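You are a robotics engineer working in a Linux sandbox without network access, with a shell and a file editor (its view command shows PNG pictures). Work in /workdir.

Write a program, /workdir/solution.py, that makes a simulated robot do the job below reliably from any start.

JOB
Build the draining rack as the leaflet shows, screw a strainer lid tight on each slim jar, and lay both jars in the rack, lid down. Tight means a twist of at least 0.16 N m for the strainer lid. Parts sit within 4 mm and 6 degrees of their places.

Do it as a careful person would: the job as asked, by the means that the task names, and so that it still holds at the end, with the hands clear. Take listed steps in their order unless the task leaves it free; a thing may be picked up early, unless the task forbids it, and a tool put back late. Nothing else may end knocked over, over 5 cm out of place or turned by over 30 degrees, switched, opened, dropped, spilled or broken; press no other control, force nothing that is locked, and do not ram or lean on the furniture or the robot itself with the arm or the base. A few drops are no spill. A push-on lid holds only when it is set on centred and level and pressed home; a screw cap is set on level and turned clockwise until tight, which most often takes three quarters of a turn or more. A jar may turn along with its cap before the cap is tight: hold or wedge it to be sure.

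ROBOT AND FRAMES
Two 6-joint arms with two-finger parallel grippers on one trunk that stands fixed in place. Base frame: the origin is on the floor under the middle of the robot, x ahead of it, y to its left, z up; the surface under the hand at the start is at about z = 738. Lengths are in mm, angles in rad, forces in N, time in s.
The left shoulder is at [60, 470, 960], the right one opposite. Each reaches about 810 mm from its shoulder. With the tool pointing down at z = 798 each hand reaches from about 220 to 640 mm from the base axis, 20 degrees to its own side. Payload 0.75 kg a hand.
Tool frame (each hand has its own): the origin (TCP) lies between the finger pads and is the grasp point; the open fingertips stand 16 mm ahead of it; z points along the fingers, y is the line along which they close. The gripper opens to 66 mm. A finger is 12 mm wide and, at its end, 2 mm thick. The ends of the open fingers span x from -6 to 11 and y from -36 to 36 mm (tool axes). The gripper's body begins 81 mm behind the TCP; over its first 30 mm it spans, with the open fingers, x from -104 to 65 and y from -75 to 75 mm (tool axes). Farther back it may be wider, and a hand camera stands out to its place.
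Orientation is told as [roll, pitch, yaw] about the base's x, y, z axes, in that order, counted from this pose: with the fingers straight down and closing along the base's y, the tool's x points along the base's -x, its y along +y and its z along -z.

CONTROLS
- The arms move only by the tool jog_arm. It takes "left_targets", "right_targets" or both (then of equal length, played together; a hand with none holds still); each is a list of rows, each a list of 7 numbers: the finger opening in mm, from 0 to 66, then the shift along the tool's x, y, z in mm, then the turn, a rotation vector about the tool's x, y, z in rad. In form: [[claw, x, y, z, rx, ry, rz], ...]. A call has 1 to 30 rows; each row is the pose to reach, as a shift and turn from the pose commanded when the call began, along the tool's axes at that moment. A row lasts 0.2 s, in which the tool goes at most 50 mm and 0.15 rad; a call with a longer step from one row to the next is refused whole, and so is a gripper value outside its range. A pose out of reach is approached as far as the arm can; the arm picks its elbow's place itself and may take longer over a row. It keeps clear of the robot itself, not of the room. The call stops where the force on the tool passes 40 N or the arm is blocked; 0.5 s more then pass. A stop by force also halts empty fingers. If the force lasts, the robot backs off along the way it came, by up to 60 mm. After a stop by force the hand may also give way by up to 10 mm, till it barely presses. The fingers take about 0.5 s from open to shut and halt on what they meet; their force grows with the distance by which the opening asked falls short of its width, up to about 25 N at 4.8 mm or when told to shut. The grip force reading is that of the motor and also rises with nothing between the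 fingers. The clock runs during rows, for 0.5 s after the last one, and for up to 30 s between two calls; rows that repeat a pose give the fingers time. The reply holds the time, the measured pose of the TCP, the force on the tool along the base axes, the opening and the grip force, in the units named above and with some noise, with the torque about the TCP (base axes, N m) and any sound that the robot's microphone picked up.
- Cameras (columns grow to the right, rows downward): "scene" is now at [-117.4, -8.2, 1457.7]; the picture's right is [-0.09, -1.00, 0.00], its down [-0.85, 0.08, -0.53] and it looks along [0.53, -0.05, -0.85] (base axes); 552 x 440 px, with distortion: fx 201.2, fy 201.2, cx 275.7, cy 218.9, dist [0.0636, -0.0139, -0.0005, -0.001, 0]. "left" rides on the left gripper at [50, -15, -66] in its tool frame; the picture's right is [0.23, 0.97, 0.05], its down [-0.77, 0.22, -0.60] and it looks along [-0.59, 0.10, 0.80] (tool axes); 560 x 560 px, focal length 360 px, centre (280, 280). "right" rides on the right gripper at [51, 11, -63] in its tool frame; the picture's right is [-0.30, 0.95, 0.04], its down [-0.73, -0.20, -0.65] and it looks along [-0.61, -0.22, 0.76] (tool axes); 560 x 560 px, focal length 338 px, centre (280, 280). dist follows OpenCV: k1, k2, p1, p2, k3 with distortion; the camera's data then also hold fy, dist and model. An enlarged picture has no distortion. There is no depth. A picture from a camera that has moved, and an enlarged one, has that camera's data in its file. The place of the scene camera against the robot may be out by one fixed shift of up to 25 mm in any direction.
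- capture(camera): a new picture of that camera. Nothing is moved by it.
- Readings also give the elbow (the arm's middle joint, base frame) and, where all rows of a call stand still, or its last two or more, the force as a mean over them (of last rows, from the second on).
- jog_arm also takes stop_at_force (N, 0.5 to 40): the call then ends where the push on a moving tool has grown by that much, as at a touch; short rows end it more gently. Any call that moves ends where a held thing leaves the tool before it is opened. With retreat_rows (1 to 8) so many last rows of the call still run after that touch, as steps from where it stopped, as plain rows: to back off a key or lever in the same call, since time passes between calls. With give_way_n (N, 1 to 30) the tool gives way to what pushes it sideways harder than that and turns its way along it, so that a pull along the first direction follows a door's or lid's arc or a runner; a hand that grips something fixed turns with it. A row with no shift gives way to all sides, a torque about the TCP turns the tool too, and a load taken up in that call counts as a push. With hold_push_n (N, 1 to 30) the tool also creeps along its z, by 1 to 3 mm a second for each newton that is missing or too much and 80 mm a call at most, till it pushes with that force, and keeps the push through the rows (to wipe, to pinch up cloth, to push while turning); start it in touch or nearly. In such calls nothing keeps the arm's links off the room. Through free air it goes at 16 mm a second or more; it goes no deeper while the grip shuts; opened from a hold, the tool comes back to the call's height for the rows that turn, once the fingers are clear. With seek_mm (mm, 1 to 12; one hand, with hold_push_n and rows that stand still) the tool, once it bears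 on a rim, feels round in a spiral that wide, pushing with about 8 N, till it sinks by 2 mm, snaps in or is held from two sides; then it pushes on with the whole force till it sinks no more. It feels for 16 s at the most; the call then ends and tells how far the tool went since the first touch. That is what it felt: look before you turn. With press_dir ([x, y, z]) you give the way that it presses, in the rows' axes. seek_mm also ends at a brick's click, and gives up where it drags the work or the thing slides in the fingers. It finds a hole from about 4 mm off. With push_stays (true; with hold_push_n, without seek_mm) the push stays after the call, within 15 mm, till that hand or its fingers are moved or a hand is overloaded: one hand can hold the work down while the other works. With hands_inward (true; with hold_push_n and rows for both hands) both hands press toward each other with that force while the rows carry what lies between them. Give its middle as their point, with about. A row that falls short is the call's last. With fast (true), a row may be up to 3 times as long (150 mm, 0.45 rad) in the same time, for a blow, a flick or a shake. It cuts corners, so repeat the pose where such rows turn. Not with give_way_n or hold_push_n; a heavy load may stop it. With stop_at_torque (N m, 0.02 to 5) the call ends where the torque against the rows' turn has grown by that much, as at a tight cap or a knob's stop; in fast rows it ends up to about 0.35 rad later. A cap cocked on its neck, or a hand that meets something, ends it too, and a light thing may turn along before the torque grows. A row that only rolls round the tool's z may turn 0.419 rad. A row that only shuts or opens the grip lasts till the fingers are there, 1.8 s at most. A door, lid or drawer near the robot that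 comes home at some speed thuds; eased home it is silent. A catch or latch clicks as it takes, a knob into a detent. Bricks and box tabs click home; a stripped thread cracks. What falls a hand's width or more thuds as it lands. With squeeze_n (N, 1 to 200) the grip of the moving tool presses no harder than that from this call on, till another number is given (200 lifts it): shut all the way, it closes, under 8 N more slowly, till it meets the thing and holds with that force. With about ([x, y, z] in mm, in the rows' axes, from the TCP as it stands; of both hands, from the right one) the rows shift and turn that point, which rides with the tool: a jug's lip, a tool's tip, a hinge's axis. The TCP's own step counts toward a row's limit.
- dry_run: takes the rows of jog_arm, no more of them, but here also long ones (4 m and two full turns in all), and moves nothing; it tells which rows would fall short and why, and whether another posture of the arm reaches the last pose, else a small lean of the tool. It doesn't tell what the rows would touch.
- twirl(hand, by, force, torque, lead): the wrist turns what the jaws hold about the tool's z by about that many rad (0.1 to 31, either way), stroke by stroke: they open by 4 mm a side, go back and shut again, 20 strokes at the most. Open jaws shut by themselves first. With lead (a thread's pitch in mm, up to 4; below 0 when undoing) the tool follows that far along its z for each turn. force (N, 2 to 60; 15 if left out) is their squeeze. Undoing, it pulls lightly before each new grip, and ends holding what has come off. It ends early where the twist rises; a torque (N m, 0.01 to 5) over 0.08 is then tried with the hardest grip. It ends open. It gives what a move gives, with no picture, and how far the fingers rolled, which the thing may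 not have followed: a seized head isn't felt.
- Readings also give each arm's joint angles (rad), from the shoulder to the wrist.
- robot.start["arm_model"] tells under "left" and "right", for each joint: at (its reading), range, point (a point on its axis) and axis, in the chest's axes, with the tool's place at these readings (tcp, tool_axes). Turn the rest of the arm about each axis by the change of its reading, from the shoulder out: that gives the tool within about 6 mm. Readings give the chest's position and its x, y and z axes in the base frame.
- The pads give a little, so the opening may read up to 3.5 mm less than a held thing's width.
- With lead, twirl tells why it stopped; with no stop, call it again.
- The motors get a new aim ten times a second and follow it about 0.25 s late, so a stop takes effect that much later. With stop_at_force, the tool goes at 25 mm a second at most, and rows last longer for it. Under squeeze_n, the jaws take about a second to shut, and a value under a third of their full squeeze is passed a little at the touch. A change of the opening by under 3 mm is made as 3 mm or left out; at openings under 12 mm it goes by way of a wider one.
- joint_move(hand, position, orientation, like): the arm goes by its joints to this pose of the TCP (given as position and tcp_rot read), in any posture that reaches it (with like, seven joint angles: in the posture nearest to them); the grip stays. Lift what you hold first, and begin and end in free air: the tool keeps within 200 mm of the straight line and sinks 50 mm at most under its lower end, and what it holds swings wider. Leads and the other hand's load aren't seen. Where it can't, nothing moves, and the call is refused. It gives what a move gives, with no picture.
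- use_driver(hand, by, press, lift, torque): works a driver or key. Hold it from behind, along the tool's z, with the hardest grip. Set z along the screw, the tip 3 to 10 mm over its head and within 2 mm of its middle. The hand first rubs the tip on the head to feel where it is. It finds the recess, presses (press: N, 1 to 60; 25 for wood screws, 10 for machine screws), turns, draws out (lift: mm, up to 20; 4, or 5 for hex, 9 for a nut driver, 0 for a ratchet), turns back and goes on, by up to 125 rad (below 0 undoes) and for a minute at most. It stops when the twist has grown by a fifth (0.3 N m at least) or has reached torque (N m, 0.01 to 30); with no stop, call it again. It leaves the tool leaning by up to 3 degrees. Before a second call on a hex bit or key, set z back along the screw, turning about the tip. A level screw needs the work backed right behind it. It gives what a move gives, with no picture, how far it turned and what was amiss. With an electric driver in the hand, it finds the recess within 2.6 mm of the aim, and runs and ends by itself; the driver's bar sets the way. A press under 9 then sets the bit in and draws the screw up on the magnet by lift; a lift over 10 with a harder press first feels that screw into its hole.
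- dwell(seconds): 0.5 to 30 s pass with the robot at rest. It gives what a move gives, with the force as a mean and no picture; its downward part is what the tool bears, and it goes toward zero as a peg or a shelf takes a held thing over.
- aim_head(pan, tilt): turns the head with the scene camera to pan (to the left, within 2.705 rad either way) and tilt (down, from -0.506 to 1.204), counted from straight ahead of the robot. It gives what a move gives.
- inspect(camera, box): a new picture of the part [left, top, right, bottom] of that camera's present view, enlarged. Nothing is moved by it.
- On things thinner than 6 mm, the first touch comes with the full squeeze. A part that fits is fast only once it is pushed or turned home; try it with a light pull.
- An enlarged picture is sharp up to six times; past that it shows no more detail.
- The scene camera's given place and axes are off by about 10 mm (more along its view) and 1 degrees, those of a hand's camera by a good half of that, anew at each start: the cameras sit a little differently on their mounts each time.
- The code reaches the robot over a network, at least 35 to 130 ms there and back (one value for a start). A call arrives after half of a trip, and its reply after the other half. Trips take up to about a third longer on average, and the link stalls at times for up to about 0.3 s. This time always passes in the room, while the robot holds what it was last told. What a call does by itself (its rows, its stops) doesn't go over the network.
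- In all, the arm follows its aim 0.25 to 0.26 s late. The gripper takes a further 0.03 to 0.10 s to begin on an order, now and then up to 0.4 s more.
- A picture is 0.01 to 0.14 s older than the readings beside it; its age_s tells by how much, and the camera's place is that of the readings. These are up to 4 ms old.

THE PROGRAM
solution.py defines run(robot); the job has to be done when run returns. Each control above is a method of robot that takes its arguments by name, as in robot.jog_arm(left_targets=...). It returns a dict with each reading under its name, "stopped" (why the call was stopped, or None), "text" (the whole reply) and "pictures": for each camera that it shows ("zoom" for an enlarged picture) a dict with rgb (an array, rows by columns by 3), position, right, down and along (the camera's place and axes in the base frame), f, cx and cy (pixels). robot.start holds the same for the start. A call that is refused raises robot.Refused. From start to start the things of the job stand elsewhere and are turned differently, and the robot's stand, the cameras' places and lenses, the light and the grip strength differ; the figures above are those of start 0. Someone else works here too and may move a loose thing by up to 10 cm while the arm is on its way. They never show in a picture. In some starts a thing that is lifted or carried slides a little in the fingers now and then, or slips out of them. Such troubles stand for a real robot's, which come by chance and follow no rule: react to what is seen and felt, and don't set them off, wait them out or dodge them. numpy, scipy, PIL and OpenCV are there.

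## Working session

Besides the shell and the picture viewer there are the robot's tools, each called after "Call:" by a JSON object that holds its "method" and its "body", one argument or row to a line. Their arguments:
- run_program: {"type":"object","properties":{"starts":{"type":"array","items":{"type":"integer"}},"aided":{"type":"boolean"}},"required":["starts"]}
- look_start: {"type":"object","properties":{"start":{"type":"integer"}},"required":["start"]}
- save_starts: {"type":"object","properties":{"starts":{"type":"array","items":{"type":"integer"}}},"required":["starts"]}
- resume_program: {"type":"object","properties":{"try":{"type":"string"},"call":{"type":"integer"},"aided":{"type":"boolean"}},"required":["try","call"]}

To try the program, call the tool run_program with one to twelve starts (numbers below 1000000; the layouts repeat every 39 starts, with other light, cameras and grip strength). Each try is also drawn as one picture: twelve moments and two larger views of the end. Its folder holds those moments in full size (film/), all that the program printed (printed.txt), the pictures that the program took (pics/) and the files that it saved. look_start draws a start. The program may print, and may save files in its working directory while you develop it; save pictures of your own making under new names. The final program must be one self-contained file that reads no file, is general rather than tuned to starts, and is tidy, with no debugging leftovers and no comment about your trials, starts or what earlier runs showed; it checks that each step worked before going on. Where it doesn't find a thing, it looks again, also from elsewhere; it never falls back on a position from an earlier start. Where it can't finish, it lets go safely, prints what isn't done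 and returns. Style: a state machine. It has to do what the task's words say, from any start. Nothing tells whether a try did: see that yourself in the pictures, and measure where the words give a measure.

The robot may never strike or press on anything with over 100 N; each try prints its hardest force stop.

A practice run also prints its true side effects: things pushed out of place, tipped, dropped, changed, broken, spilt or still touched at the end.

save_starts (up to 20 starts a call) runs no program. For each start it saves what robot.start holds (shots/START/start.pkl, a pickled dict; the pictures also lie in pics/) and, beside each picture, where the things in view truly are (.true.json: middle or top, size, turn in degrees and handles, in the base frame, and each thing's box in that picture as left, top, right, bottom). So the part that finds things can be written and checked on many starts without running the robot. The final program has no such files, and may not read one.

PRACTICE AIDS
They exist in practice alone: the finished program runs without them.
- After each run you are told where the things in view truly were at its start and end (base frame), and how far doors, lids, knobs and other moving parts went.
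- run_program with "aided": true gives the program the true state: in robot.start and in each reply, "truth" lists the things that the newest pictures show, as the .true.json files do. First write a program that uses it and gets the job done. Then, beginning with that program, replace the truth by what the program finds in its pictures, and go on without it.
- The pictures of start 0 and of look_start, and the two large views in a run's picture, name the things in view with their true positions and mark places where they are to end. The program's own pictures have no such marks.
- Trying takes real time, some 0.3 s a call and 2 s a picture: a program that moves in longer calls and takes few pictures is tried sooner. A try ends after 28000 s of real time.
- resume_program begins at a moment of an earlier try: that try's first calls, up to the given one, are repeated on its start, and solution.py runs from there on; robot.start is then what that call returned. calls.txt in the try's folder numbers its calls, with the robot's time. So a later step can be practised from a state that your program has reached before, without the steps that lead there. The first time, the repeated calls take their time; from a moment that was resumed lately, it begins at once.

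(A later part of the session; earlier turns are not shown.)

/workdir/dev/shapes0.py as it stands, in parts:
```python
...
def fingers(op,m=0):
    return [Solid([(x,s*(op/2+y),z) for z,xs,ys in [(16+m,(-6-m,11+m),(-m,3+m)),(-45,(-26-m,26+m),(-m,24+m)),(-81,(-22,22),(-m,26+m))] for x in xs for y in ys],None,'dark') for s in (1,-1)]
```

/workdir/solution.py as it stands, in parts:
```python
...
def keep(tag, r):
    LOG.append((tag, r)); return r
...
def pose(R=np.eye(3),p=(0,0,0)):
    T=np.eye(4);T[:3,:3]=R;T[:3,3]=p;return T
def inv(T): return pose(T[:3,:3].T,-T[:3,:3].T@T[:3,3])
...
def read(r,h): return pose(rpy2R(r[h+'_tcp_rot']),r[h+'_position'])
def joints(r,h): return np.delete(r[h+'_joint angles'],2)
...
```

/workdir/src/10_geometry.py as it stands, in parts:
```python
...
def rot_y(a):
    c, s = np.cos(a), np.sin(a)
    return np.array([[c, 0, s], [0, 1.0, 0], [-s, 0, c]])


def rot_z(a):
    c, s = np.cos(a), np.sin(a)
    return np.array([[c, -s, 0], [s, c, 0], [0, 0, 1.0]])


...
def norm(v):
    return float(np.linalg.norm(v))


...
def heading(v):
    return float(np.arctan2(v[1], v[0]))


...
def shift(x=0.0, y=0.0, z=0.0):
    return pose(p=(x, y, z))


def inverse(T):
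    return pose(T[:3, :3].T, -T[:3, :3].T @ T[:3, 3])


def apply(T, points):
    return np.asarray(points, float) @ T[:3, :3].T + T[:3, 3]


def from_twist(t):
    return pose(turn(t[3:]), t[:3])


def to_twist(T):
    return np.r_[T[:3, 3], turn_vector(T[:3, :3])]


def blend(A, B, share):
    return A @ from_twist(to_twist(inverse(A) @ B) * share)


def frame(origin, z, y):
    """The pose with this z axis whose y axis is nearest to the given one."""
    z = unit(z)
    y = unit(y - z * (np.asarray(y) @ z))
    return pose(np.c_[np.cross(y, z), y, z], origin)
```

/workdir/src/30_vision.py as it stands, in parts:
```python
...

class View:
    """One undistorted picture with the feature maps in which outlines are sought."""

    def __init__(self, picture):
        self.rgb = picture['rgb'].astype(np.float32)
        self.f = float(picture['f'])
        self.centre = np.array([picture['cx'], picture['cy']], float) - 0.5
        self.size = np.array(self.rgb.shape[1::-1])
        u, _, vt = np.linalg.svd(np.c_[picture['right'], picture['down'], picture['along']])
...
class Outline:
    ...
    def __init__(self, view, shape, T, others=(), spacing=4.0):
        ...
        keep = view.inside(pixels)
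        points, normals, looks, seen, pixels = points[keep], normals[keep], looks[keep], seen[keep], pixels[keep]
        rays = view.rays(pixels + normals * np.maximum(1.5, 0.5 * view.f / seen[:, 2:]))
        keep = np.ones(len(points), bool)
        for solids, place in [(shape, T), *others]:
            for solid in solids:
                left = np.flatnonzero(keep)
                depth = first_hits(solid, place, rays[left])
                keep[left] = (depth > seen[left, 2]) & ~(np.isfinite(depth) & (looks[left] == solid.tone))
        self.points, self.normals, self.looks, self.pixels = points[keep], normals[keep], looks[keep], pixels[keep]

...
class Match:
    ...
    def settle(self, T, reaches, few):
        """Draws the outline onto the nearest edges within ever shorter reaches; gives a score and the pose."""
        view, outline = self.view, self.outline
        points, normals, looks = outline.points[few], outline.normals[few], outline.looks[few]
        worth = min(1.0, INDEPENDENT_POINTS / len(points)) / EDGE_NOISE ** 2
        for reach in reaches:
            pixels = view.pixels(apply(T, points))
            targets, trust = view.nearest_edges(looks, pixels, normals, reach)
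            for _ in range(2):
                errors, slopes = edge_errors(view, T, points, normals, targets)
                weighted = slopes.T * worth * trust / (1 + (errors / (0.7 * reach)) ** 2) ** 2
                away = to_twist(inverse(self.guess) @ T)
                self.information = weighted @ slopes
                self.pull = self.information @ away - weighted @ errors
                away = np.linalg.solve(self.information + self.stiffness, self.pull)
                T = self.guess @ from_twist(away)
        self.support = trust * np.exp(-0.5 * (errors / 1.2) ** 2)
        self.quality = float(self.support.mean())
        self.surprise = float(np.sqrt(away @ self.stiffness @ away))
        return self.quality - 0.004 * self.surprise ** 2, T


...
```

View /workdir/pics/a.png

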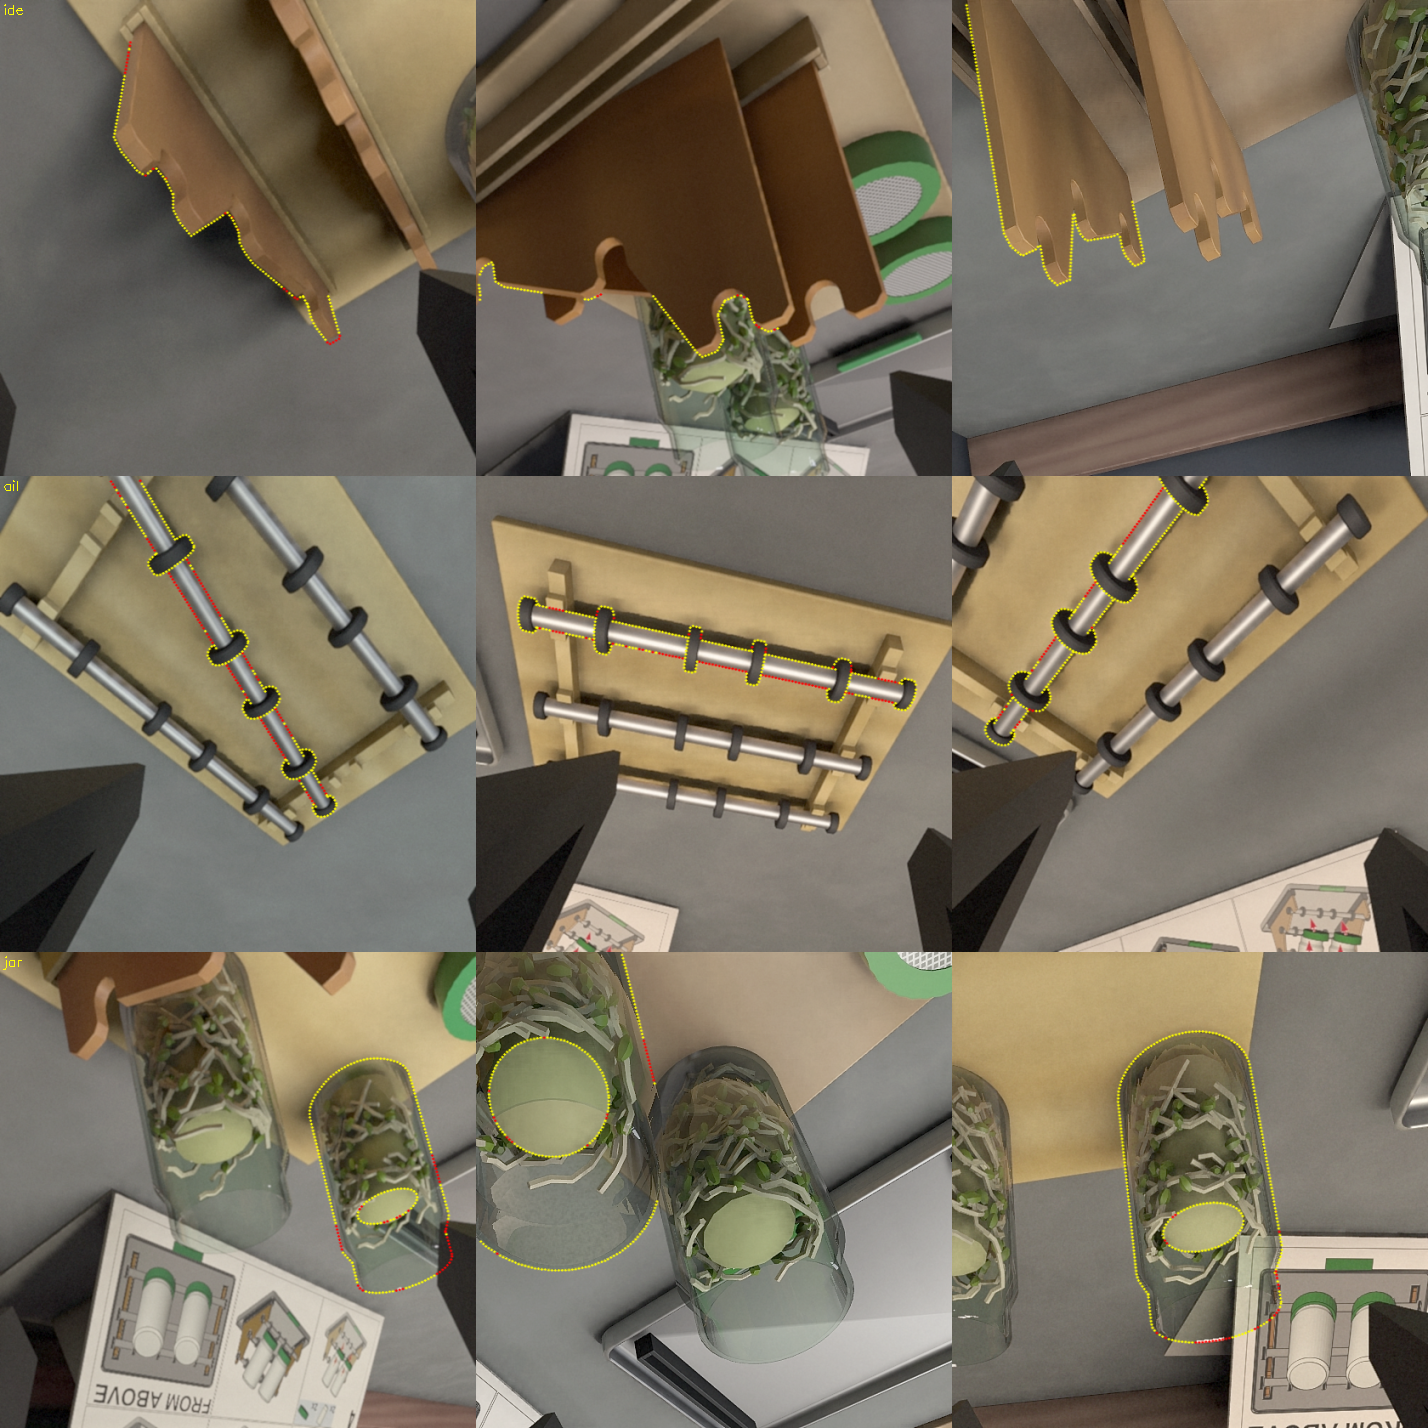

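```bash
cd /workdir
cat > src/20_shapes.py <<'E'
# ---------------------------------------------------------------- shapes of the parts (mm)

COLOUR_AXES = {'green': (-0.6, 1.0, -0.4), 'mesh': (0.6, -1.0, 0.4), 'orange': (1.2, -0.4, -0.8),
               'wood': (0.7, 0.3, -1.0), 'steel': (-0.6, 0.0, 1.1), 'glass': (-2.6, 1.2, -0.4),
               'core': (-0.5, 2.2, -1.0)}

SLOT_X, SLOT_TOP, TRAY_FLOOR, RIM_TOP = 91.5, 18.0, 6.2, 16.0
NOTCHES = ((-41.9, 40.1), (11.3, 57.5), (46.7, 92.8))
BOARD_TOP = 8.0
JAR_RADIUS, JAR_HEIGHT, BAY_X = 28.0, 108.0, 39.0
LID_RADIUS, LID_HEIGHT = 29.0, 15.7


class Solid:
    """A convex piece. `look` names the feature map that shows its outline; `tone` is what it blends with."""

    def __init__(self, corners, look=None, tone=None):
        self.corners = np.asarray(corners, float)
        self.planes = np.unique(np.round(ConvexHull(self.corners).equations, 5), axis=0)
        self.centre = (self.corners.min(axis=0) + self.corners.max(axis=0)) / 2
        self.radius = np.linalg.norm(self.corners - self.centre, axis=1).max()
        self.look, self.tone = look, tone or look


def box(xs, ys, zs, look=None, tone=None):
    return Solid([(x, y, z) for x in xs for y in ys for z in zs], look, tone)


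def drum(levels, look=None, tone=None, axis=2, sides=32):
    """A body of revolution through (height, radius) levels."""
    a = np.arange(sides) * 2 * np.pi / sides
    rings = np.vstack([np.c_[r * np.cos(a), r * np.sin(a), np.full(sides, z)] for z, r in levels])
    return Solid(np.roll(rings, axis - 2, axis=1), look, tone)


def base_shape():
    """Origin on the table midway between the slots, which run along y; the green tab is toward -y."""
    zs, shape = (TRAY_FLOOR, SLOT_TOP), []
    for x in (-SLOT_X, SLOT_X):
        for s in (-1, 1):
            shape += [box((x + 3 * s, x + 5.9 * s), (-68, 68), zs, 'dark'),
                      box((x - 5.9, x + 5.9), (65 * s, 68 * s), zs, 'dark')]
    for s in (-1, 1):
        shape += [box((107 * s, 110 * s), (-86, 84), (0, RIM_TOP)), box((-110, 110), (82 * s - 1, 85 * s - 1), (0, RIM_TOP))]
    return shape + [box((-30.2, 30.2), (-98.1, -85.9), (SLOT_TOP - 5.4, SLOT_TOP - 1.6), 'green'),
                    box((-110, 110), (-86, 84), (0, TRAY_FLOOR - 2))]


def side_shape():
    """Origin in the middle of the foot edge; y runs toward the high end."""
    (y1, z1), (y2, z2), (y3, z3) = NOTCHES
    r, ear, cut = 5.6, 10.0, 2.8
    tops = [[(-64, z1 + ear - cut), (cut - 64, z1 + ear), (y1 - r - cut, z1 + ear), (y1 - r, z1 + ear - cut)],
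            [(y1 + r, z1 + 7.2), (y2 - 13.2, z2 + ear), (y2 - r - cut, z2 + ear), (y2 - r, z2 + ear - cut)],
            [(y2 + r, z2 + 6.9), (y3 - 13.3, z3 + ear), (y3 - r - cut, z3 + ear), (y3 - r, z3 + ear - cut)],
            [(y3 + r, z3 + ear - cut), (y3 + r + cut, z3 + ear), (64 - cut, z3 + ear), (64, z3 + ear - cut)]]
    for y, z in NOTCHES:
        arc = [(y - r, z - 1.5), (y - 2.4, z - 5.2), (y + 2.4, z - 5.2), (y + r, z - 1.5)]
        tops += [arc[i:i + 2] for i in range(3)]
    return [Solid([(x, y, z) for x in (-2.5, 2.5) for y, z in top + [(top[0][0], 0), (top[-1][0], 0)]], 'orange')
            for top in tops]


def rail_shape():
    """Origin in the middle; x runs along the rod."""
    rings = [(x, 10.9) for x in (-61.5, -16.5, 16.5, 61.5)] + [(-98.5, 7.9), (98.5, 7.9)]
    return [drum([(-95.5, 5), (95.5, 5)], 'steel', axis=0, sides=20)] + [
        drum([(x - 3, r - 0.8), (x - 2.2, r), (x + 2.2, r), (x + 3, r - 0.8)], 'dark', axis=0, sides=20) for x, r in rings]


def jar_shape():
    """Origin in the middle of the bottom."""
    return [drum([(0, 24.3), (4, JAR_RADIUS), (86.3, JAR_RADIUS), (94, 24.4)], 'glass'),
            drum([(94, 24.4), (JAR_HEIGHT, 24.4)], 'glass'), drum([(70.3, 15.9), (70.4, 15.9)], 'core')]


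def lid_shape():
    """Origin in the middle of the open end."""
    return [drum([(0, LID_RADIUS), (LID_HEIGHT, LID_RADIUS)], 'green'),
            drum([(LID_HEIGHT, 21), (LID_HEIGHT + 0.1, 21)], 'mesh')]


def jar_board_shape():
    holders = [box((x - 6, x + 6), (-68, 68), (BOARD_TOP, 22), tone='wood') for x in (70, 115)]
    return [box((-132.5, 132.5), (-85, 85), (0, BOARD_TOP), 'wood')] + holders


def rail_board_shape():
    bars = [box((x - 4, x + 4), (-70, 70), (BOARD_TOP, 22), tone='wood') for x in (-85, 85)]
    return [box((-117.5, 117.5), (-85, 85), (0, BOARD_TOP), 'wood')] + bars


def finger_shape(side):
    """One finger in tool axes, its tip's inner face at y = 0."""
    def wedge(levels, look):
        return Solid([(x, side * y, z) for z, xs, ys in levels for x in xs for y in ys], look, 'dark')
    return [wedge([(15, (1.05, 10.9), (0, 1.6)), (-31, (-15.5, 20), (4.55, 22.3))], 'dark'),
            wedge([(-28, (-16, 21), (3, 23)), (-50, (-28, 33), (4, 29)), (-64, (-28, 33), (4, 29))], None),
            wedge([(-64, (-23, 23), (0, 29)), (-81, (-23, 23), (0, 29))], None)]


SHAPES = {'base': base_shape(), 'side': side_shape(), 'rail': rail_shape(), 'jar': jar_shape(), 'lid': lid_shape(),
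          'jar board': jar_board_shape(), 'rail board': rail_board_shape()}
FINGERS = {side: finger_shape(side) for side in (-1, 1)}
HAND = [box((-30, 34), (-76, 76), (-108, -80), tone='dark'), box((35, 69), (-30, 30), (-90, -58), tone='camera'),
        box((-42, 32), (-32, 32), (-225, -108), tone='dark'), box((-114, -42), (-25, 25), (-160, -95), tone='dark')]
FOREARM = [box((-30, 30), (-35, 35), (-20, 320), tone='dark')]
PLATFORM = [box((-400, 182), (-720, 720), (765, 836), tone='dark')]


E
cat > src/40_estimate.py <<'E'
# ---------------------------------------------------------------- arm kinematics

SIDE_SIGN = {'left': -1, 'right': 1}
SHOULDERS = {'left': np.array([60.0, 470, 960]), 'right': np.array([60.0, -470, 960])}
UPPER_ARM, FOREARM_LENGTH, HAND_LENGTH = np.array([59.5, 0, 300.0]), 300.0, 199.8
JOINT_LOW = np.array([-3.054, -1.815, 0.035, -3.054, -1.832, -3.054])
JOINT_HIGH = np.array([3.054, 1.221, 3.106, 3.054, 2.199, 3.054])


def chain(hand, q):
    """The tool's pose, the forearm's pose, and a point on and the direction of each joint's axis."""
    s, shoulder = SIDE_SIGN[hand], SHOULDERS[hand]
    upper = rot_z(s * q[0]) @ rot_y(q[1])
    elbow, fore = shoulder + upper @ UPPER_ARM, upper @ rot_y(q[2])
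    wrist, bent = elbow + FOREARM_LENGTH * fore[:, 2], fore @ rot_z(s * q[3]) @ rot_y(q[4])
    tool = pose(bent @ rot_z(s * q[5]), wrist + HAND_LENGTH * bent[:, 2])
    axes = np.array([s * EZ, upper[:, 1], upper[:, 1], s * fore[:, 2], bent[:, 1], s * bent[:, 2]])
    return tool, pose(fore, elbow), np.array([shoulder, shoulder, elbow, wrist, wrist, wrist]), axes


def forward(hand, q):
    return chain(hand, q)[0]


def backward(hand, T):
    """Joint angles for a tool pose, elbow up and wrist bent forward; the arm is stretched if it falls short."""
    s, upper = SIDE_SIGN[hand], norm(UPPER_ARM)
    wrist = T[:3, 3] - HAND_LENGTH * T[:3, 2] - SHOULDERS[hand]
    crook = np.arctan2(UPPER_ARM[0], UPPER_ARM[2])
    bend = np.arccos(np.clip((wrist @ wrist - upper ** 2 - FOREARM_LENGTH ** 2) / (2 * upper * FOREARM_LENGTH), -1, 1))
    lean = (np.arctan2(norm(wrist[:2]), wrist[2]) - crook
            - np.arctan2(FOREARM_LENGTH * np.sin(bend), upper + FOREARM_LENGTH * np.cos(bend)))
    M = (rot_z(heading(wrist)) @ rot_y(lean + bend + crook)).T @ T[:3, :3]
    return np.array([s * heading(wrist), lean, bend + crook, s * heading(M[:, 2]),
                     np.arccos(np.clip(M[2, 2], -1, 1)), s * np.arctan2(M[2, 1], -M[2, 0])])


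def joint_room(q):
    """The least angle left to a joint's limit, to a stretched elbow or to a straight wrist."""
    return min((q - JOINT_LOW).min(), (JOINT_HIGH - q).min(), q[2] - 0.42, q[4] - 0.25)


def holding_torques(hand, q):
    """Rough torques (N m) with which the motors carry the arm."""
    tool, fore, points, axes = chain(hand, q)
    masses = [(0.8, (points[1] + 2 * points[2]) / 3, 2), (0.75, apply(fore, (0, 0, 180)), 3),
              (0.7, apply(tool, (-8, 0, -125)), 6)]
    levers = np.zeros((6, 3))
    for mass, centre, carriers in masses:
        levers[:carriers] += mass * (centre - points[:carriers])
    return 9.81e-3 * (axes[:, 0] * levers[:, 1] - axes[:, 1] * levers[:, 0])


# ---------------------------------------------------------------- joint estimate of all poses

def adjoint(T):
    R = T[:3, :3]
    return np.block([[R, np.cross(T[:3, 3], R.T).T], [np.zeros((3, 3)), R]])


def doubt(mm, degrees):
    """Standard deviations of a pose along and about its own axes."""
    return np.r_[np.broadcast_to(mm, 3), np.broadcast_to(degrees, 3) * DEG]


class Belief:
    """One Kalman filter over the arms' errors, the cameras' mounts and the places of the things."""
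    SIZE = 160

    def __init__(self):
        self.spread = np.zeros((self.SIZE, self.SIZE))
        self.nodes, self.used = [], 0

    def enrol(self, node, count):
        self.nodes.append(node)
        self.used += count
        return np.arange(self.used - count, self.used)

    def forget(self, slots, deviations):
        self.spread[slots] = self.spread[:, slots].T * 0
        self.spread[:, slots] = 0
        self.spread[slots, slots] = np.square(deviations)

    @staticmethod
    def slopes(node, origin):
        return adjoint(inverse(node.place)) @ (node.slopes() - origin.slopes())

    def relative(self, node, origin):
        """The pose of a node in the frame of another, and its spread as a twist in its own frame."""
        slopes = self.slopes(node, origin)
        return inverse(origin.place) @ node.place, slopes @ self.spread @ slopes.T

    def absorb(self, node, origin, guess, information, pull):
        """Takes in a measurement of a relative pose, given as information and pull on a twist of the guess."""
        total = np.zeros(self.SIZE)
        for _ in range(3):
            slopes = self.slopes(node, origin)
            bent = to_twist(inverse(guess) @ inverse(origin.place) @ node.place) - slopes @ total
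            gain = self.spread @ slopes.T @ np.linalg.inv(np.eye(6) + information @ slopes @ self.spread @ slopes.T)
            step = gain @ (pull - information @ bent) - total
            total += step
            for each in self.nodes:
                each.nudge(step[each.slots])
        self.spread -= gain @ information @ slopes @ self.spread
        self.spread = (self.spread + self.spread.T) / 2


class Node:
    """A frame with an uncertain pose in the frame of its parent."""

    def __init__(self, belief, parent, T, deviations):
        self.belief, self.slots = belief, belief.enrol(self, 6)
        self.put(parent, T, deviations)

    def put(self, parent, T, deviations):
        self.parent, self.T = parent, T
        self.belief.forget(self.slots, deviations)

    def loosen(self, deviations):
        self.belief.spread[self.slots, self.slots] += np.square(deviations)

    def hand_over(self, parent):
        """From now on the frame rides with another parent; what is known of its place is kept."""
        change = np.eye(Belief.SIZE)
        change[self.slots] = self.belief.slopes(self, parent)
        self.belief.spread = change @ self.belief.spread @ change.T
        self.parent, self.T = parent, inverse(parent.place) @ self.place

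    @property
    def place(self):
        return self.parent.place @ self.T if self.parent else self.T

    @property
    def at(self):
        return self.place[:3, 3]

    def slopes(self):
        slopes = self.parent.slopes() if self.parent else np.zeros((6, Belief.SIZE))
        slopes[:, self.slots] += adjoint(self.place)
        return slopes

    def nudge(self, step):
        self.T = self.T @ from_twist(step)


class Thing(Node):
    def __init__(self, belief, kind, parent, T, deviations):
        super().__init__(belief, parent, T, deviations)
        self.kind, self.shape = kind, SHAPES[kind]
        self.corners = np.vstack([solid.corners for solid in self.shape])


class Tool:
    """The true tool frame: the motors' angles plus fixed offsets, sag and a play that changes as they move."""
    OFFSETS = np.array([1.0, 1.4, 1.8, 2.6, 2.2, 2.8]) * DEG
    SAG = np.array([0, 0.05, 0.2, 0.3, 0.5, 0]) * DEG
    PLAY = np.array([0.1, 0.08, 0.1, 0.25, 0.25, 0.3]) * DEG

    def __init__(self, belief, hand, q):
        self.belief, self.hand, self.slots = belief, hand, belief.enrol(self, 18)
        self.errors, self.q, self.torques = np.zeros((3, 6)), q, holding_torques(hand, q)
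        belief.forget(self.slots, np.r_[self.OFFSETS, self.SAG, self.PLAY])

    def moved_to(self, q):
        self.stir(np.abs(q - self.q).max() / 0.3)
        self.q, self.torques = q, holding_torques(self.hand, q)

    def stir(self, amount):
        kept, play, spread = np.exp(-amount), self.slots[12:], self.belief.spread
        self.errors[2] *= kept
        spread[play] *= kept
        spread[:, play] *= kept
        spread[play, play] += (1 - kept ** 2) * self.PLAY ** 2

    def error(self, torques):
        return self.errors[0] + self.errors[1] * torques + self.errors[2]

    def motor_angles(self, T):
        q = backward(self.hand, T)
        return q - self.error(holding_torques(self.hand, q))

    def place_at(self, q):
        return forward(self.hand, q + self.error(holding_torques(self.hand, q)))

    def links(self):
        return chain(self.hand, self.q + self.error(self.torques))

    @property
    def place(self):
        return self.links()[0]

    def slopes(self):
        _, _, points, axes = self.links()
        twists = np.c_[np.cross(points, axes), axes].T
        slopes = np.zeros((6, Belief.SIZE))
        slopes[:, self.slots] = np.hstack([twists, twists * self.torques, twists])
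        return slopes

    def nudge(self, step):
        self.errors += step.reshape(3, 6)


E
python3 - <<'E'
s=open('/workdir/src/30_vision.py').read()
s=s.replace('''class View:''','''FULL_CONTRAST = 0.35
FEWEST_POINTS = 15
INDEPENDENT_POINTS = 40
EDGE_NOISE = 0.6


class View:''',1)
s=s.replace('''                keep[left] = (depth > seen[left, 2]) & ~(np.isfinite(depth) & (looks[left] == solid.tone))''','''                hidden = (depth < seen[left, 2] - 1.5) & (solid.tone != 'glass' or solids is not shape)
                keep[left] = ~hidden & ~(np.isfinite(depth) & (looks[left] == solid.tone))''')
s=s.replace('''        worth = min(1.0, INDEPENDENT_POINTS / len(points)) / EDGE_NOISE ** 2
''','''        noise = np.hypot(EDGE_NOISE, SHAPE_NOISE * view.f / apply(T, points)[:, 2].mean())
        worth = min(1.0, INDEPENDENT_POINTS / len(points)) / noise ** 2
''').replace('EDGE_NOISE = 0.6','EDGE_NOISE, SHAPE_NOISE = 0.5, 0.2').replace('(errors / 1.2) ** 2','(errors / (1.9 * noise)) ** 2')
open('/workdir/src/30_vision.py','w').write(s)
s=open('/workdir/src/40_estimate.py').read()
s=s.replace("self.spread[slots] = self.spread[:, slots].T * 0","self.spread[slots] = 0")
open('/workdir/src/40_estimate.py','w').write(s)
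E
cat > src/50_arm.py <<'E'
# ---------------------------------------------------------------- moving an arm

class Trouble(Exception):
    """A step did not work out; the state machine looks again and decides how to go on."""


def read_pose(reply, hand):
    return pose(Rotation.from_euler('xyz', reply[hand + '_tcp_rot']).as_matrix() @ DOWN, reply[hand + '_position'])


def eased(count):
    """Shares of a way for rows that start and end gently, at most 1 / count apart."""
    count = max(int(np.ceil(count)), 1)
    speeds = np.ones(count) if count < 3 else np.r_[0.3, 0.7, np.ones(count - 2), 0.65, 0.3, 0.1]
    return np.cumsum(speeds) / speeds.sum()


class Arm:
    """Moves the true tool frame, leading the soft joints by what gravity and friction take."""
    SOFTNESS = np.array([1.5, 2.85, 2.9, 12.0, 12.0, 60.0]) * 1e-3
    FRICTION = np.array([2.5, 2.0, 2.0, 3.0, 4.0, 4.5]) * 1e-3
    LOAD_FRICTION = np.array([0, 1.9, 1.9, 0, 4.0, 0]) * 1e-3

    def __init__(self, robot, belief, hand):
        self.robot, self.hand, self.reply = robot, hand, robot.start
        self.command = read_pose(robot.start, hand)
        self.command_known = False
        self.tool = Tool(belief, hand, backward(hand, self.command))
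        self.mount = inverse(self.command) @ View(robot.start['pictures'][hand]).told
        self.camera = Node(belief, self.tool, self.mount, doubt((4, 4, 8), 0.5))
        self.claw = self.width
        self.load = None
        self.sticking = np.ones((2, 6))

    @property
    def width(self):
        return self.reply[self.hand + '_gripper_width']

    @property
    def place(self):
        return self.tool.place

    def note(self, reply):
        self.reply = reply
        self.tool.moved_to(backward(self.hand, read_pose(reply, self.hand)))

    def lead(self, q, directions):
        """How far the command must lie ahead of these angles for the joints to move in these directions."""
        torques = holding_torques(self.hand, q)
        friction = (self.FRICTION + self.LOAD_FRICTION * np.abs(torques)) * np.where(directions > 0, *self.sticking)
        return self.SOFTNESS * torques + directions * friction

    def lose_command(self):
        self.command = forward(self.hand, self.tool.q + self.lead(self.tool.q, np.zeros(6)))
        self.command_known = False

    def anchor(self):
        """In free air: makes the commanded pose known again by giving it outright."""
        if self.command_known:
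            return
        q = self.tool.q + self.lead(self.tool.q, np.zeros(6))
        T = forward(self.hand, q)
        angles = Rotation.from_matrix(T[:3, :3] @ DOWN).as_euler('xyz')
        try:
            self.note(self.robot.joint_move(hand=self.hand, position=T[:3, 3].tolist(), orientation=angles.tolist(),
                                            like=np.insert(q, 2, 0).tolist()))
        except self.robot.Refused:
            return
        self.command, self.command_known = T, True

    def send(self, commands, **options):
        """Plays commanded poses as rows; gives the reason if the robot stopped early."""
        steps, last = [], self.command
        for T in commands:
            way = to_twist(inverse(last) @ T)
            count = int(max(norm(way[:3]) / 48, norm(way[3:]) / 0.145)) + 1
            steps += [blend(last, T, (k + 1) / count) for k in range(count)]
            last = T
        for first in range(0, len(steps), 30):
            part = steps[first:first + 30]
            rows = [[float(self.claw), *to_twist(inverse(self.command) @ T).tolist()] for T in part]
            self.note(self.robot.jog_arm(**{self.hand + '_targets': rows}, **options))
            self.command = part[-1]
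            if self.reply['stopped']:
                self.lose_command()
                return self.reply['stopped']
        return None

    def follow(self, path, free=True, push=np.zeros(3)):
        """Takes the motors along a list of angles, pressing with the force `push` (N) on what is in the way."""
        q = self.tool.q
        rest = self.lead(q, np.zeros(6))
        ahead = backward(self.hand, self.command) - q - rest
        directions = np.clip(ahead / np.abs(self.lead(q, np.where(ahead > 0, 1, -1)) - rest), -1, 1)
        commands, turned_at = [], q
        for goal in path:
            moving = np.abs(goal - turned_at) > 6e-4
            directions = np.where(moving, np.sign(goal - turned_at), directions)
            turned_at = np.where(moving, goal, turned_at)
            tool, _, points, axes = chain(self.hand, goal)
            press = self.SOFTNESS * (np.cross(axes, tool[:3, 3] - points) @ push) * 1e-3
            commands.append(forward(self.hand, goal + self.lead(goal, directions) + press))
        stopped = self.send(commands + commands[-1:] * 2)
        if stopped:
            raise Trouble(stopped)
        if free and self.command_known:
            self.learn_friction(path[-1], directions, np.abs(self.tool.q - q) > 3e-3)

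    def learn_friction(self, goal, directions, moved):
        assumed = np.abs(self.lead(goal, directions) - self.lead(goal, np.zeros(6)))
        for j in np.flatnonzero(moved & (np.abs(directions) == 1)):
            short = (goal[j] - self.tool.q[j]) * directions[j] / assumed[j]
            side = int(directions[j] < 0)
            self.sticking[side, j] = np.clip(self.sticking[side, j] * (1 + 0.3 * np.clip(short, -0.5, 0.5)), 0.3, 2.5)

    def room(self, T):
        return joint_room(self.tool.motor_angles(T))

    def line(self, T, step=20.0, **options):
        """Moves the tool straight to a pose, by about `step` mm a row."""
        start = self.place
        way = to_twist(inverse(start) @ T)
        count = max(norm(way[:3]), 250 * norm(way[3:])) / step
        self.follow([self.tool.motor_angles(blend(start, T, share)) for share in eased(count)], **options)

    def reach(self, T, step=20.0, within=1.0, tries=3):
        """Moves straight to a pose and corrects until the readings agree with it."""
        self.line(T, step)
        for _ in range(tries):
            if self.miss(T) <= within:
                break
            self.line(T, 4.0)

    def miss(self, T):
        way = to_twist(inverse(self.place) @ T)
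        return max(norm(way[:3]), 100 * norm(way[3:]))

    def swing_path(self, start, goal, step=35.0):
        """Angles for rows that go from one posture to another by the joints."""
        poses = [forward(self.hand, start + (goal - start) * share) for share in np.linspace(0, 1, 7)]
        ways = [to_twist(inverse(A) @ B) for A, B in zip(poses, poses[1:])]
        count = 6 * max(max(norm(way[:3]), 270 * norm(way[3:])) for way in ways) / step
        return [start + (goal - start) * share for share in eased(max(count, np.abs(goal - start).max() / 0.15))]

    def grip(self, opening, **options):
        self.claw = opening
        stopped = self.send([self.command] * 3, **options)
        if stopped:
            raise Trouble(stopped)

    def solids(self, T=None, width=None):
        """The hand's pieces with their places."""
        T = self.place if T is None else T
        width = self.width if width is None else width
        return [(HAND, T)] + [(FINGERS[side], T @ shift(y=side * width / 2)) for side in (-1, 1)]


E
cat > src/60_scene.py <<'E'
# ---------------------------------------------------------------- looking at the work

HEAD_TILT = 0.9


class Scene:
    """The arms, the cameras and the things, with the means to look at them."""

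    def __init__(self, robot):
        self.robot, self.belief = robot, Belief()
        self.left, self.right = self.arms = [Arm(robot, self.belief, hand) for hand in ('left', 'right')]
        self.table = Node(self.belief, None, shift(z=740), doubt((0, 0, 10), 0))
        self.head = self.lens = None
        self.things = []

    def aim_head(self):
        self.robot.aim_head(pan=0.0, tilt=HEAD_TILT)
        self.robot.dwell(seconds=1.0)
        self.lens = self.robot.capture(camera='scene')['pictures']['scene']
        self.head = Node(self.belief, None, View(self.lens).told, doubt((12, 12, 18), 1.0))

    def add(self, kind, T, deviations):
        self.things.append(Thing(self.belief, kind, self.table, T, deviations))
        return self.things[-1]

    def all(self, kind):
        return [thing for thing in self.things if thing.kind == kind]

    def picture(self, arm, points, margin=15.0):
        """An enlarged picture round these points, by an arm's camera or (arm None) by the head's."""
        name, camera = (arm.hand, arm.camera) if arm else ('scene', self.head)
        lens = self.robot.start['pictures'][name] if arm else self.lens
        size = np.array(lens['rgb'].shape[1::-1], float)
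        seen = apply(inverse(camera.place), points)
        depth = np.maximum(seen[:, 2:], 20.0)
        flat = np.vstack([seen[:, :2] / depth + s * margin / depth for s in (-1, 1)])
        if lens.get('dist') is not None:
            r2 = (flat ** 2).sum(axis=1, keepdims=True)
            flat = flat * (1 + lens['dist'][0] * r2 + lens['dist'][1] * r2 ** 2)
        pixels = np.clip(flat * lens['f'] + [lens['cx'], lens['cy']], 0, size)
        half = size / 2 * np.clip((np.ptp(pixels, axis=0) / size).max(), 1 / 3 if arm else 1 / 6, 1)
        middle = np.clip((pixels.min(axis=0) + pixels.max(axis=0)) / 2, half, size - half)
        reply = self.robot.inspect(camera=name, box=np.round(np.r_[middle - half, middle + half]).astype(int).tolist())
        view = View(reply['pictures']['zoom'])
        view.arm, view.camera = arm, camera
        if arm:
            arm.tool.moved_to(backward(arm.hand, view.told @ inverse(arm.mount)))
        return view

    def screens(self, view, but=None):
        """All that may hide something in a picture, placed in the camera's frame."""
        solids = [(thing.shape, thing.place) for thing in self.things if thing is not but] + [(PLATFORM, np.eye(4))]
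        for arm in self.arms:
            solids += arm.solids()[1:] if arm is view.arm else arm.solids() + [(FOREARM, arm.tool.links()[1])]
        back = inverse(view.camera.place)
        return [(shape, back @ T) for shape, T in solids]

    def fit(self, view, thing, least=0.5):
        """Seeks a thing near its expected place in a picture and, if it is there, takes the measurement in."""
        guess, spread = self.belief.relative(thing, view.camera)
        match = Match(view, thing.shape, guess, spread, self.screens(view, thing))
        good = match.quality >= least and match.surprise < 6
        if good:
            self.belief.absorb(thing, view.camera, guess, match.information, match.pull)
        return good

    def look(self, arm, *things, margin=15.0):
        """One picture of these things; tells for each whether it was seen."""
        view = self.picture(arm, np.vstack([apply(thing.place, thing.corners) for thing in things]), margin)
        return [self.fit(view, thing) for thing in things]

    def find_fingers(self, arm):
        """Measures how the camera sits on the hand by the outline of the fingers."""
        shape = [Solid(solid.corners + [0, side * arm.width / 2, 0], solid.look, solid.tone)
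                 for side in (-1, 1) for solid in FINGERS[side]]
        view = self.picture(arm, apply(arm.place, np.vstack([solid.corners for solid in shape])), 200)
        guess, spread = self.belief.relative(arm.tool, arm.camera)
        match = Match(view, shape, guess, spread)
        if match.quality > 0.7:
            self.belief.absorb(arm.tool, arm.camera, guess, 4 * match.information, 4 * match.pull)
        return match.quality > 0.7


E
cat > dev/harness.py <<'E'

# ======== dev harness
import pickle, time, os, traceback
np.set_printoptions(precision=2,suppress=True,linewidth=200)
class Dev:
    n=0; truth=[]; view=None; im=None; t0=time.time(); t=0; quiet=False
class Spy:
    def __init__(s,robot): s._r=robot; s.start=robot.start; s.Refused=robot.Refused; Dev.truth=robot.start.get('truth') or []; os.makedirs('ov',exist_ok=True)
    def __getattr__(s,name):
        f=getattr(s._r,name)
        def g(**kw):
            r=f(**kw); Dev.n+=1; Dev.t=r.get('t',Dev.t)
            if r.get('truth') and kw.get('camera')=='scene': Dev.truth=r['truth']
            if r.get('stopped'): log('STOPPED',r['stopped'])
            for l in r['text'].split('\n'):
                if not l.startswith(('t:','left_','right_','chest','head','taken','stopped')) and 'joints allow' not in l and 'times; it has' not in l: log('TEXT',l)
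            return r
        return g
def log(*a):
    with open('log.txt','a') as f: print(f'[{Dev.n} {Dev.t:.0f}s/{time.time()-Dev.t0:.0f}]',*a,file=f)
def tw(T): return to_twist(T)/[1,1,1,DEG,DEG,DEG]
_Match=Match
class Match(_Match):
    def __init__(s,view,shape,guess,spread,others=()):
        s.surprise=0
        _Match.__init__(s,view,shape,guess,spread,others)
        if Dev.quiet: return
        if Dev.view is not view: Dev.view=view; Dev.im=np.ascontiguousarray((255*(view.rgb[:,:,::-1]/255)**0.7).astype(np.uint8))
        o=s.outline; sup=s.support if s.quality else np.zeros(len(o))
        for u,w in zip(view.pixels(apply(s.T,o.points)),sup): cv2.circle(Dev.im,tuple(int(round(x*16)) for x in u),12,(0,255,255) if w>.4 else (0,0,255),-1,cv2.LINE_AA,4)
        arm=getattr(view,'arm',None)
        cv2.imwrite(f'ov/{Dev.n:04d}.jpg',Dev.im[::-1,::-1] if arm else Dev.im)
        kind=[k for k in SHAPES if SHAPES[k][0] is shape[0]]
        log('  match',arm.hand if arm else 'scene',*kind,f'n={len(o)} q={s.quality:.2f} s={s.surprise:.1f}',tw(inverse(guess)@s.T))
NAMES={'rack base':'base','rack side':'side','rack rail':'rail','slim jar':'jar','strainer lid':'lid','jar board':'jar board','rail board':'rail board'}
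def true_pose(t):
    k=NAMES[t['name']];R=rot_z(t['yaw']*DEG);foot=t['centre'][:2]+t['foot_top_z'][:1]
    if k=='base': return pose(R,foot)@shift(y=7)
    if k=='rail': return pose(R@rot_z(np.pi/2),t['centre'])
    return pose(R if k not in('jar','lid') else np.eye(3),foot)
def from_truth(sc):
    tz=[t for t in Dev.truth if t['name']=='rack base'][0]['foot_top_z'][0]
    for t in Dev.truth:
        if t['name'] in NAMES:
            k=NAMES[t['name']]
            sc.add(k,shift(z=-tz)@true_pose(t),{'rail':doubt((8,8,3),(0,2,2)),'jar':doubt((8,8,.5),(.1,.1,0)),'lid':doubt((8,8,.5),(.2,.2,0))}.get(k,doubt((8,8,.5),(.1,.1,2))))
def compare(sc,*things):
    for th in things or sc.things:
        c=apply(th.place,(th.corners.min(0)+th.corners.max(0))/2)
        ts=[t for t in Dev.truth if NAMES.get(t['name'])==th.kind]
        if ts:
            t=min(ts,key=lambda t:norm(c-t['centre']));log('  truth',th.kind,t['centre'],t['yaw'],t['tilt'],'est-true',c-t['centre'],round(heading(th.place[:3,0])/DEG,1))
E
cat > dev/common.py <<'E'
def viewpose(arm,target,az,el,dist,up=0.25):
    d=np.array([np.cos(az)*np.cos(el),np.sin(az)*np.cos(el),-np.sin(el)])
    R=rot_z(az)@rot_y(el-np.pi/2+up)@DOWN
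    return pose(R,np.array(target)-d*dist-R@arm.mount[:3,3])
def swing(arm,T):
    q=arm.tool.motor_angles(T);assert joint_room(q)>0,q
    arm.follow(arm.swing_path(arm.tool.q,q))
def park(arm): swing(arm,pose(rot_z(SIDE_SIGN[arm.hand]*0.5)@DOWN,[290,-SIDE_SIGN[arm.hand]*470,1010]))
def setup(robot):
    robot=Spy(robot);sc=Scene(robot)
    for arm in sc.arms: arm.anchor();park(arm)
    sc.aim_head();from_truth(sc);base=sc.all('base')[0]
    sc.look(None,base,margin=40);sc.look(None,*sc.all('lid'),*sc.all('jar'),*sc.all('side'));sc.look(None,*sc.all('rail'))
    for arm in sc.arms:
        az=heading(base.at-SHOULDERS[arm.hand])
        for k,(da,el,d) in enumerate([(0,55,330),(0.7,55,330),(-0.6,45,330)]):
            T=viewpose(arm,base.at,az+da*SIDE_SIGN[arm.hand],el*DEG,d)
            if arm.room(T)<0.05: log('skip');continue
            swing(arm,T)
            if k==0: sc.find_fingers(arm)
            sc.look(arm,base,margin=45)
        th=sc.all('rail') if arm is sc.left else sc.all('lid')+sc.all('jar')+sc.all('side')
        swing(arm,viewpose(arm,np.mean([t.at for t in th],0),0,60*DEG,350));sc.look(arm,*th,margin=25)
        log(arm.hand,arm.tool.errors/DEG,arm.sticking);park(arm)
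    compare(sc);log('table',sc.table.at)
    return sc
E
cat > dev/e6.py <<'E'
def run(robot):
    sc=setup(robot);R=sc.right;base=sc.all('base')[0]
    T=pose(rot_z(0.5)@DOWN,[350,-100,860]);swing(R,T)
    rng=np.random.default_rng(0)
    for k in range(12):
        T=shift(*rng.normal(size=3)*(15 if k%2==0 else 1.5))@T
        for i in range(3):
            R.line(T,10);log(k,i,R.place[:3,3]-T[:3,3],(R.tool.q-R.tool.motor_angles(T))*1000)
    log(R.sticking)
    # grip the nearest rim and turn
    best=None
    for a in range(4):
        P=base.place@pose(rot_z(a*np.pi/2))@shift(y=[82.5,108.5,84.5,108.5][a])
        for x in (-50,50):
            for f in (0,np.pi):
                G=P@pose(rot_z(f)@DOWN,[x,0,25]);r=R.room(G)
                if abs(R.tool.motor_angles(G)[5])<1.7 and a%2==0 and(best is None or r>best[0]): best=(r,G)
    log(best);G=best[1];rel=inverse(base.place)@G
    R.claw=24;swing(R,shift(z=50)@G);sc.look(R,base);G=base.place@rel
    R.reach(shift(z=20)@G);R.reach(G,8);sc.look(R,base);R.grip(0);log('width',R.width)
    base.hand_over(R.tool);base.loosen(doubt(3,2));sc.look(R,base)
    def chk():
        base.loosen(doubt((8,8,3),(2,2,6)));sc.look(None,base);sc.look(R,base);compare(sc,base);log('rel',tw(rel@base.T),R.reply['right_force'],R.reply['right_torque'],tw(base.place))
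    for k in range(3):
        G=shift(x=(340-base.at[0])/(3-k))@G;R.line(G,12,free=False);chk()
    for k in range(2):
        c=shift(*base.at);G=c@pose(rot_z(0.45))@inverse(c)@G;R.line(G,12,free=False);chk()
    R.grip(24);base.hand_over(sc.table);R.line(shift(z=80)@G);chk()
E
cat > build.sh <<'E'
#!/bin/bash
cd /workdir; cat src/*.py "$@" > solution.py; python3 -m py_compile solution.py
E
chmod +x build.sh; ./build.sh dev/harness.py dev/common.py dev/e6.py
```

```text
(no output)
```

Call:
{"method": "run_program", "body": {
  "starts": [0],
  "aided": true
}}

```text
start 0: the program ran to its end; ended at 138 s after 97 calls; force stops 0; side effects: none; picture: runs/008_start0/film.png
truly, at the start (base frame, mm): rack base middle [529.0, -7.0, 748.0], turned -89.0 degrees; rack rail middle [496.0, 246.0, 765.0], turned -2.0 degrees; rack rail middle [551.0, 244.0, 765.0], turned -2.0 degrees; rack rail middle [606.0, 242.0, 765.0], turned -2.0 degrees; rack side middle [546.0, -400.0, 797.0], turned 92.0 degrees; slim jar middle [590.0, -212.0, 800.0], turned -135.0 degrees; rack side middle [560.0, -434.0, 797.0], turned 92.0 degrees; slim jar middle [588.0, -316.0, 800.0], turned -58.0 degrees; strainer lid middle [486.0, -209.0, 754.0], turned -109.0 degrees; strainer lid middle [500.0, -322.0, 754.0], turned -127.0 degrees; jar board middle [555.0, -320.0, 749.0], turned -88.0 degrees; rail board middle [551.0, 244.0, 752.0], turned -92.0 degrees
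truly, at the end (base frame, mm): rack base middle [339.0, -49.0, 748.0], turned -62.0 degrees; rack rail middle [496.0, 246.0, 765.0], turned -2.0 degrees; rack rail middle [551.0, 244.0, 765.0], turned -2.0 degrees; rack rail middle [606.0, 242.0, 765.0], turned -2.0 degrees; rack side middle [546.0, -400.0, 797.0], turned 92.0 degrees; slim jar middle [590.0, -212.0, 800.0], turned -135.0 degrees; rack side middle [560.0, -434.0, 797.0], turned 92.0 degrees; slim jar middle [588.0, -316.0, 800.0], turned -58.0 degrees; strainer lid middle [486.0, -209.0, 754.0], turned -109.0 degrees; strainer lid middle [500.0, -322.0, 754.0], turned -127.0 degrees; jar board middle [555.0, -320.0, 749.0], turned -88.0 degrees; rail board middle [551.0, 244.0, 752.0], turned -92.0 degrees
```

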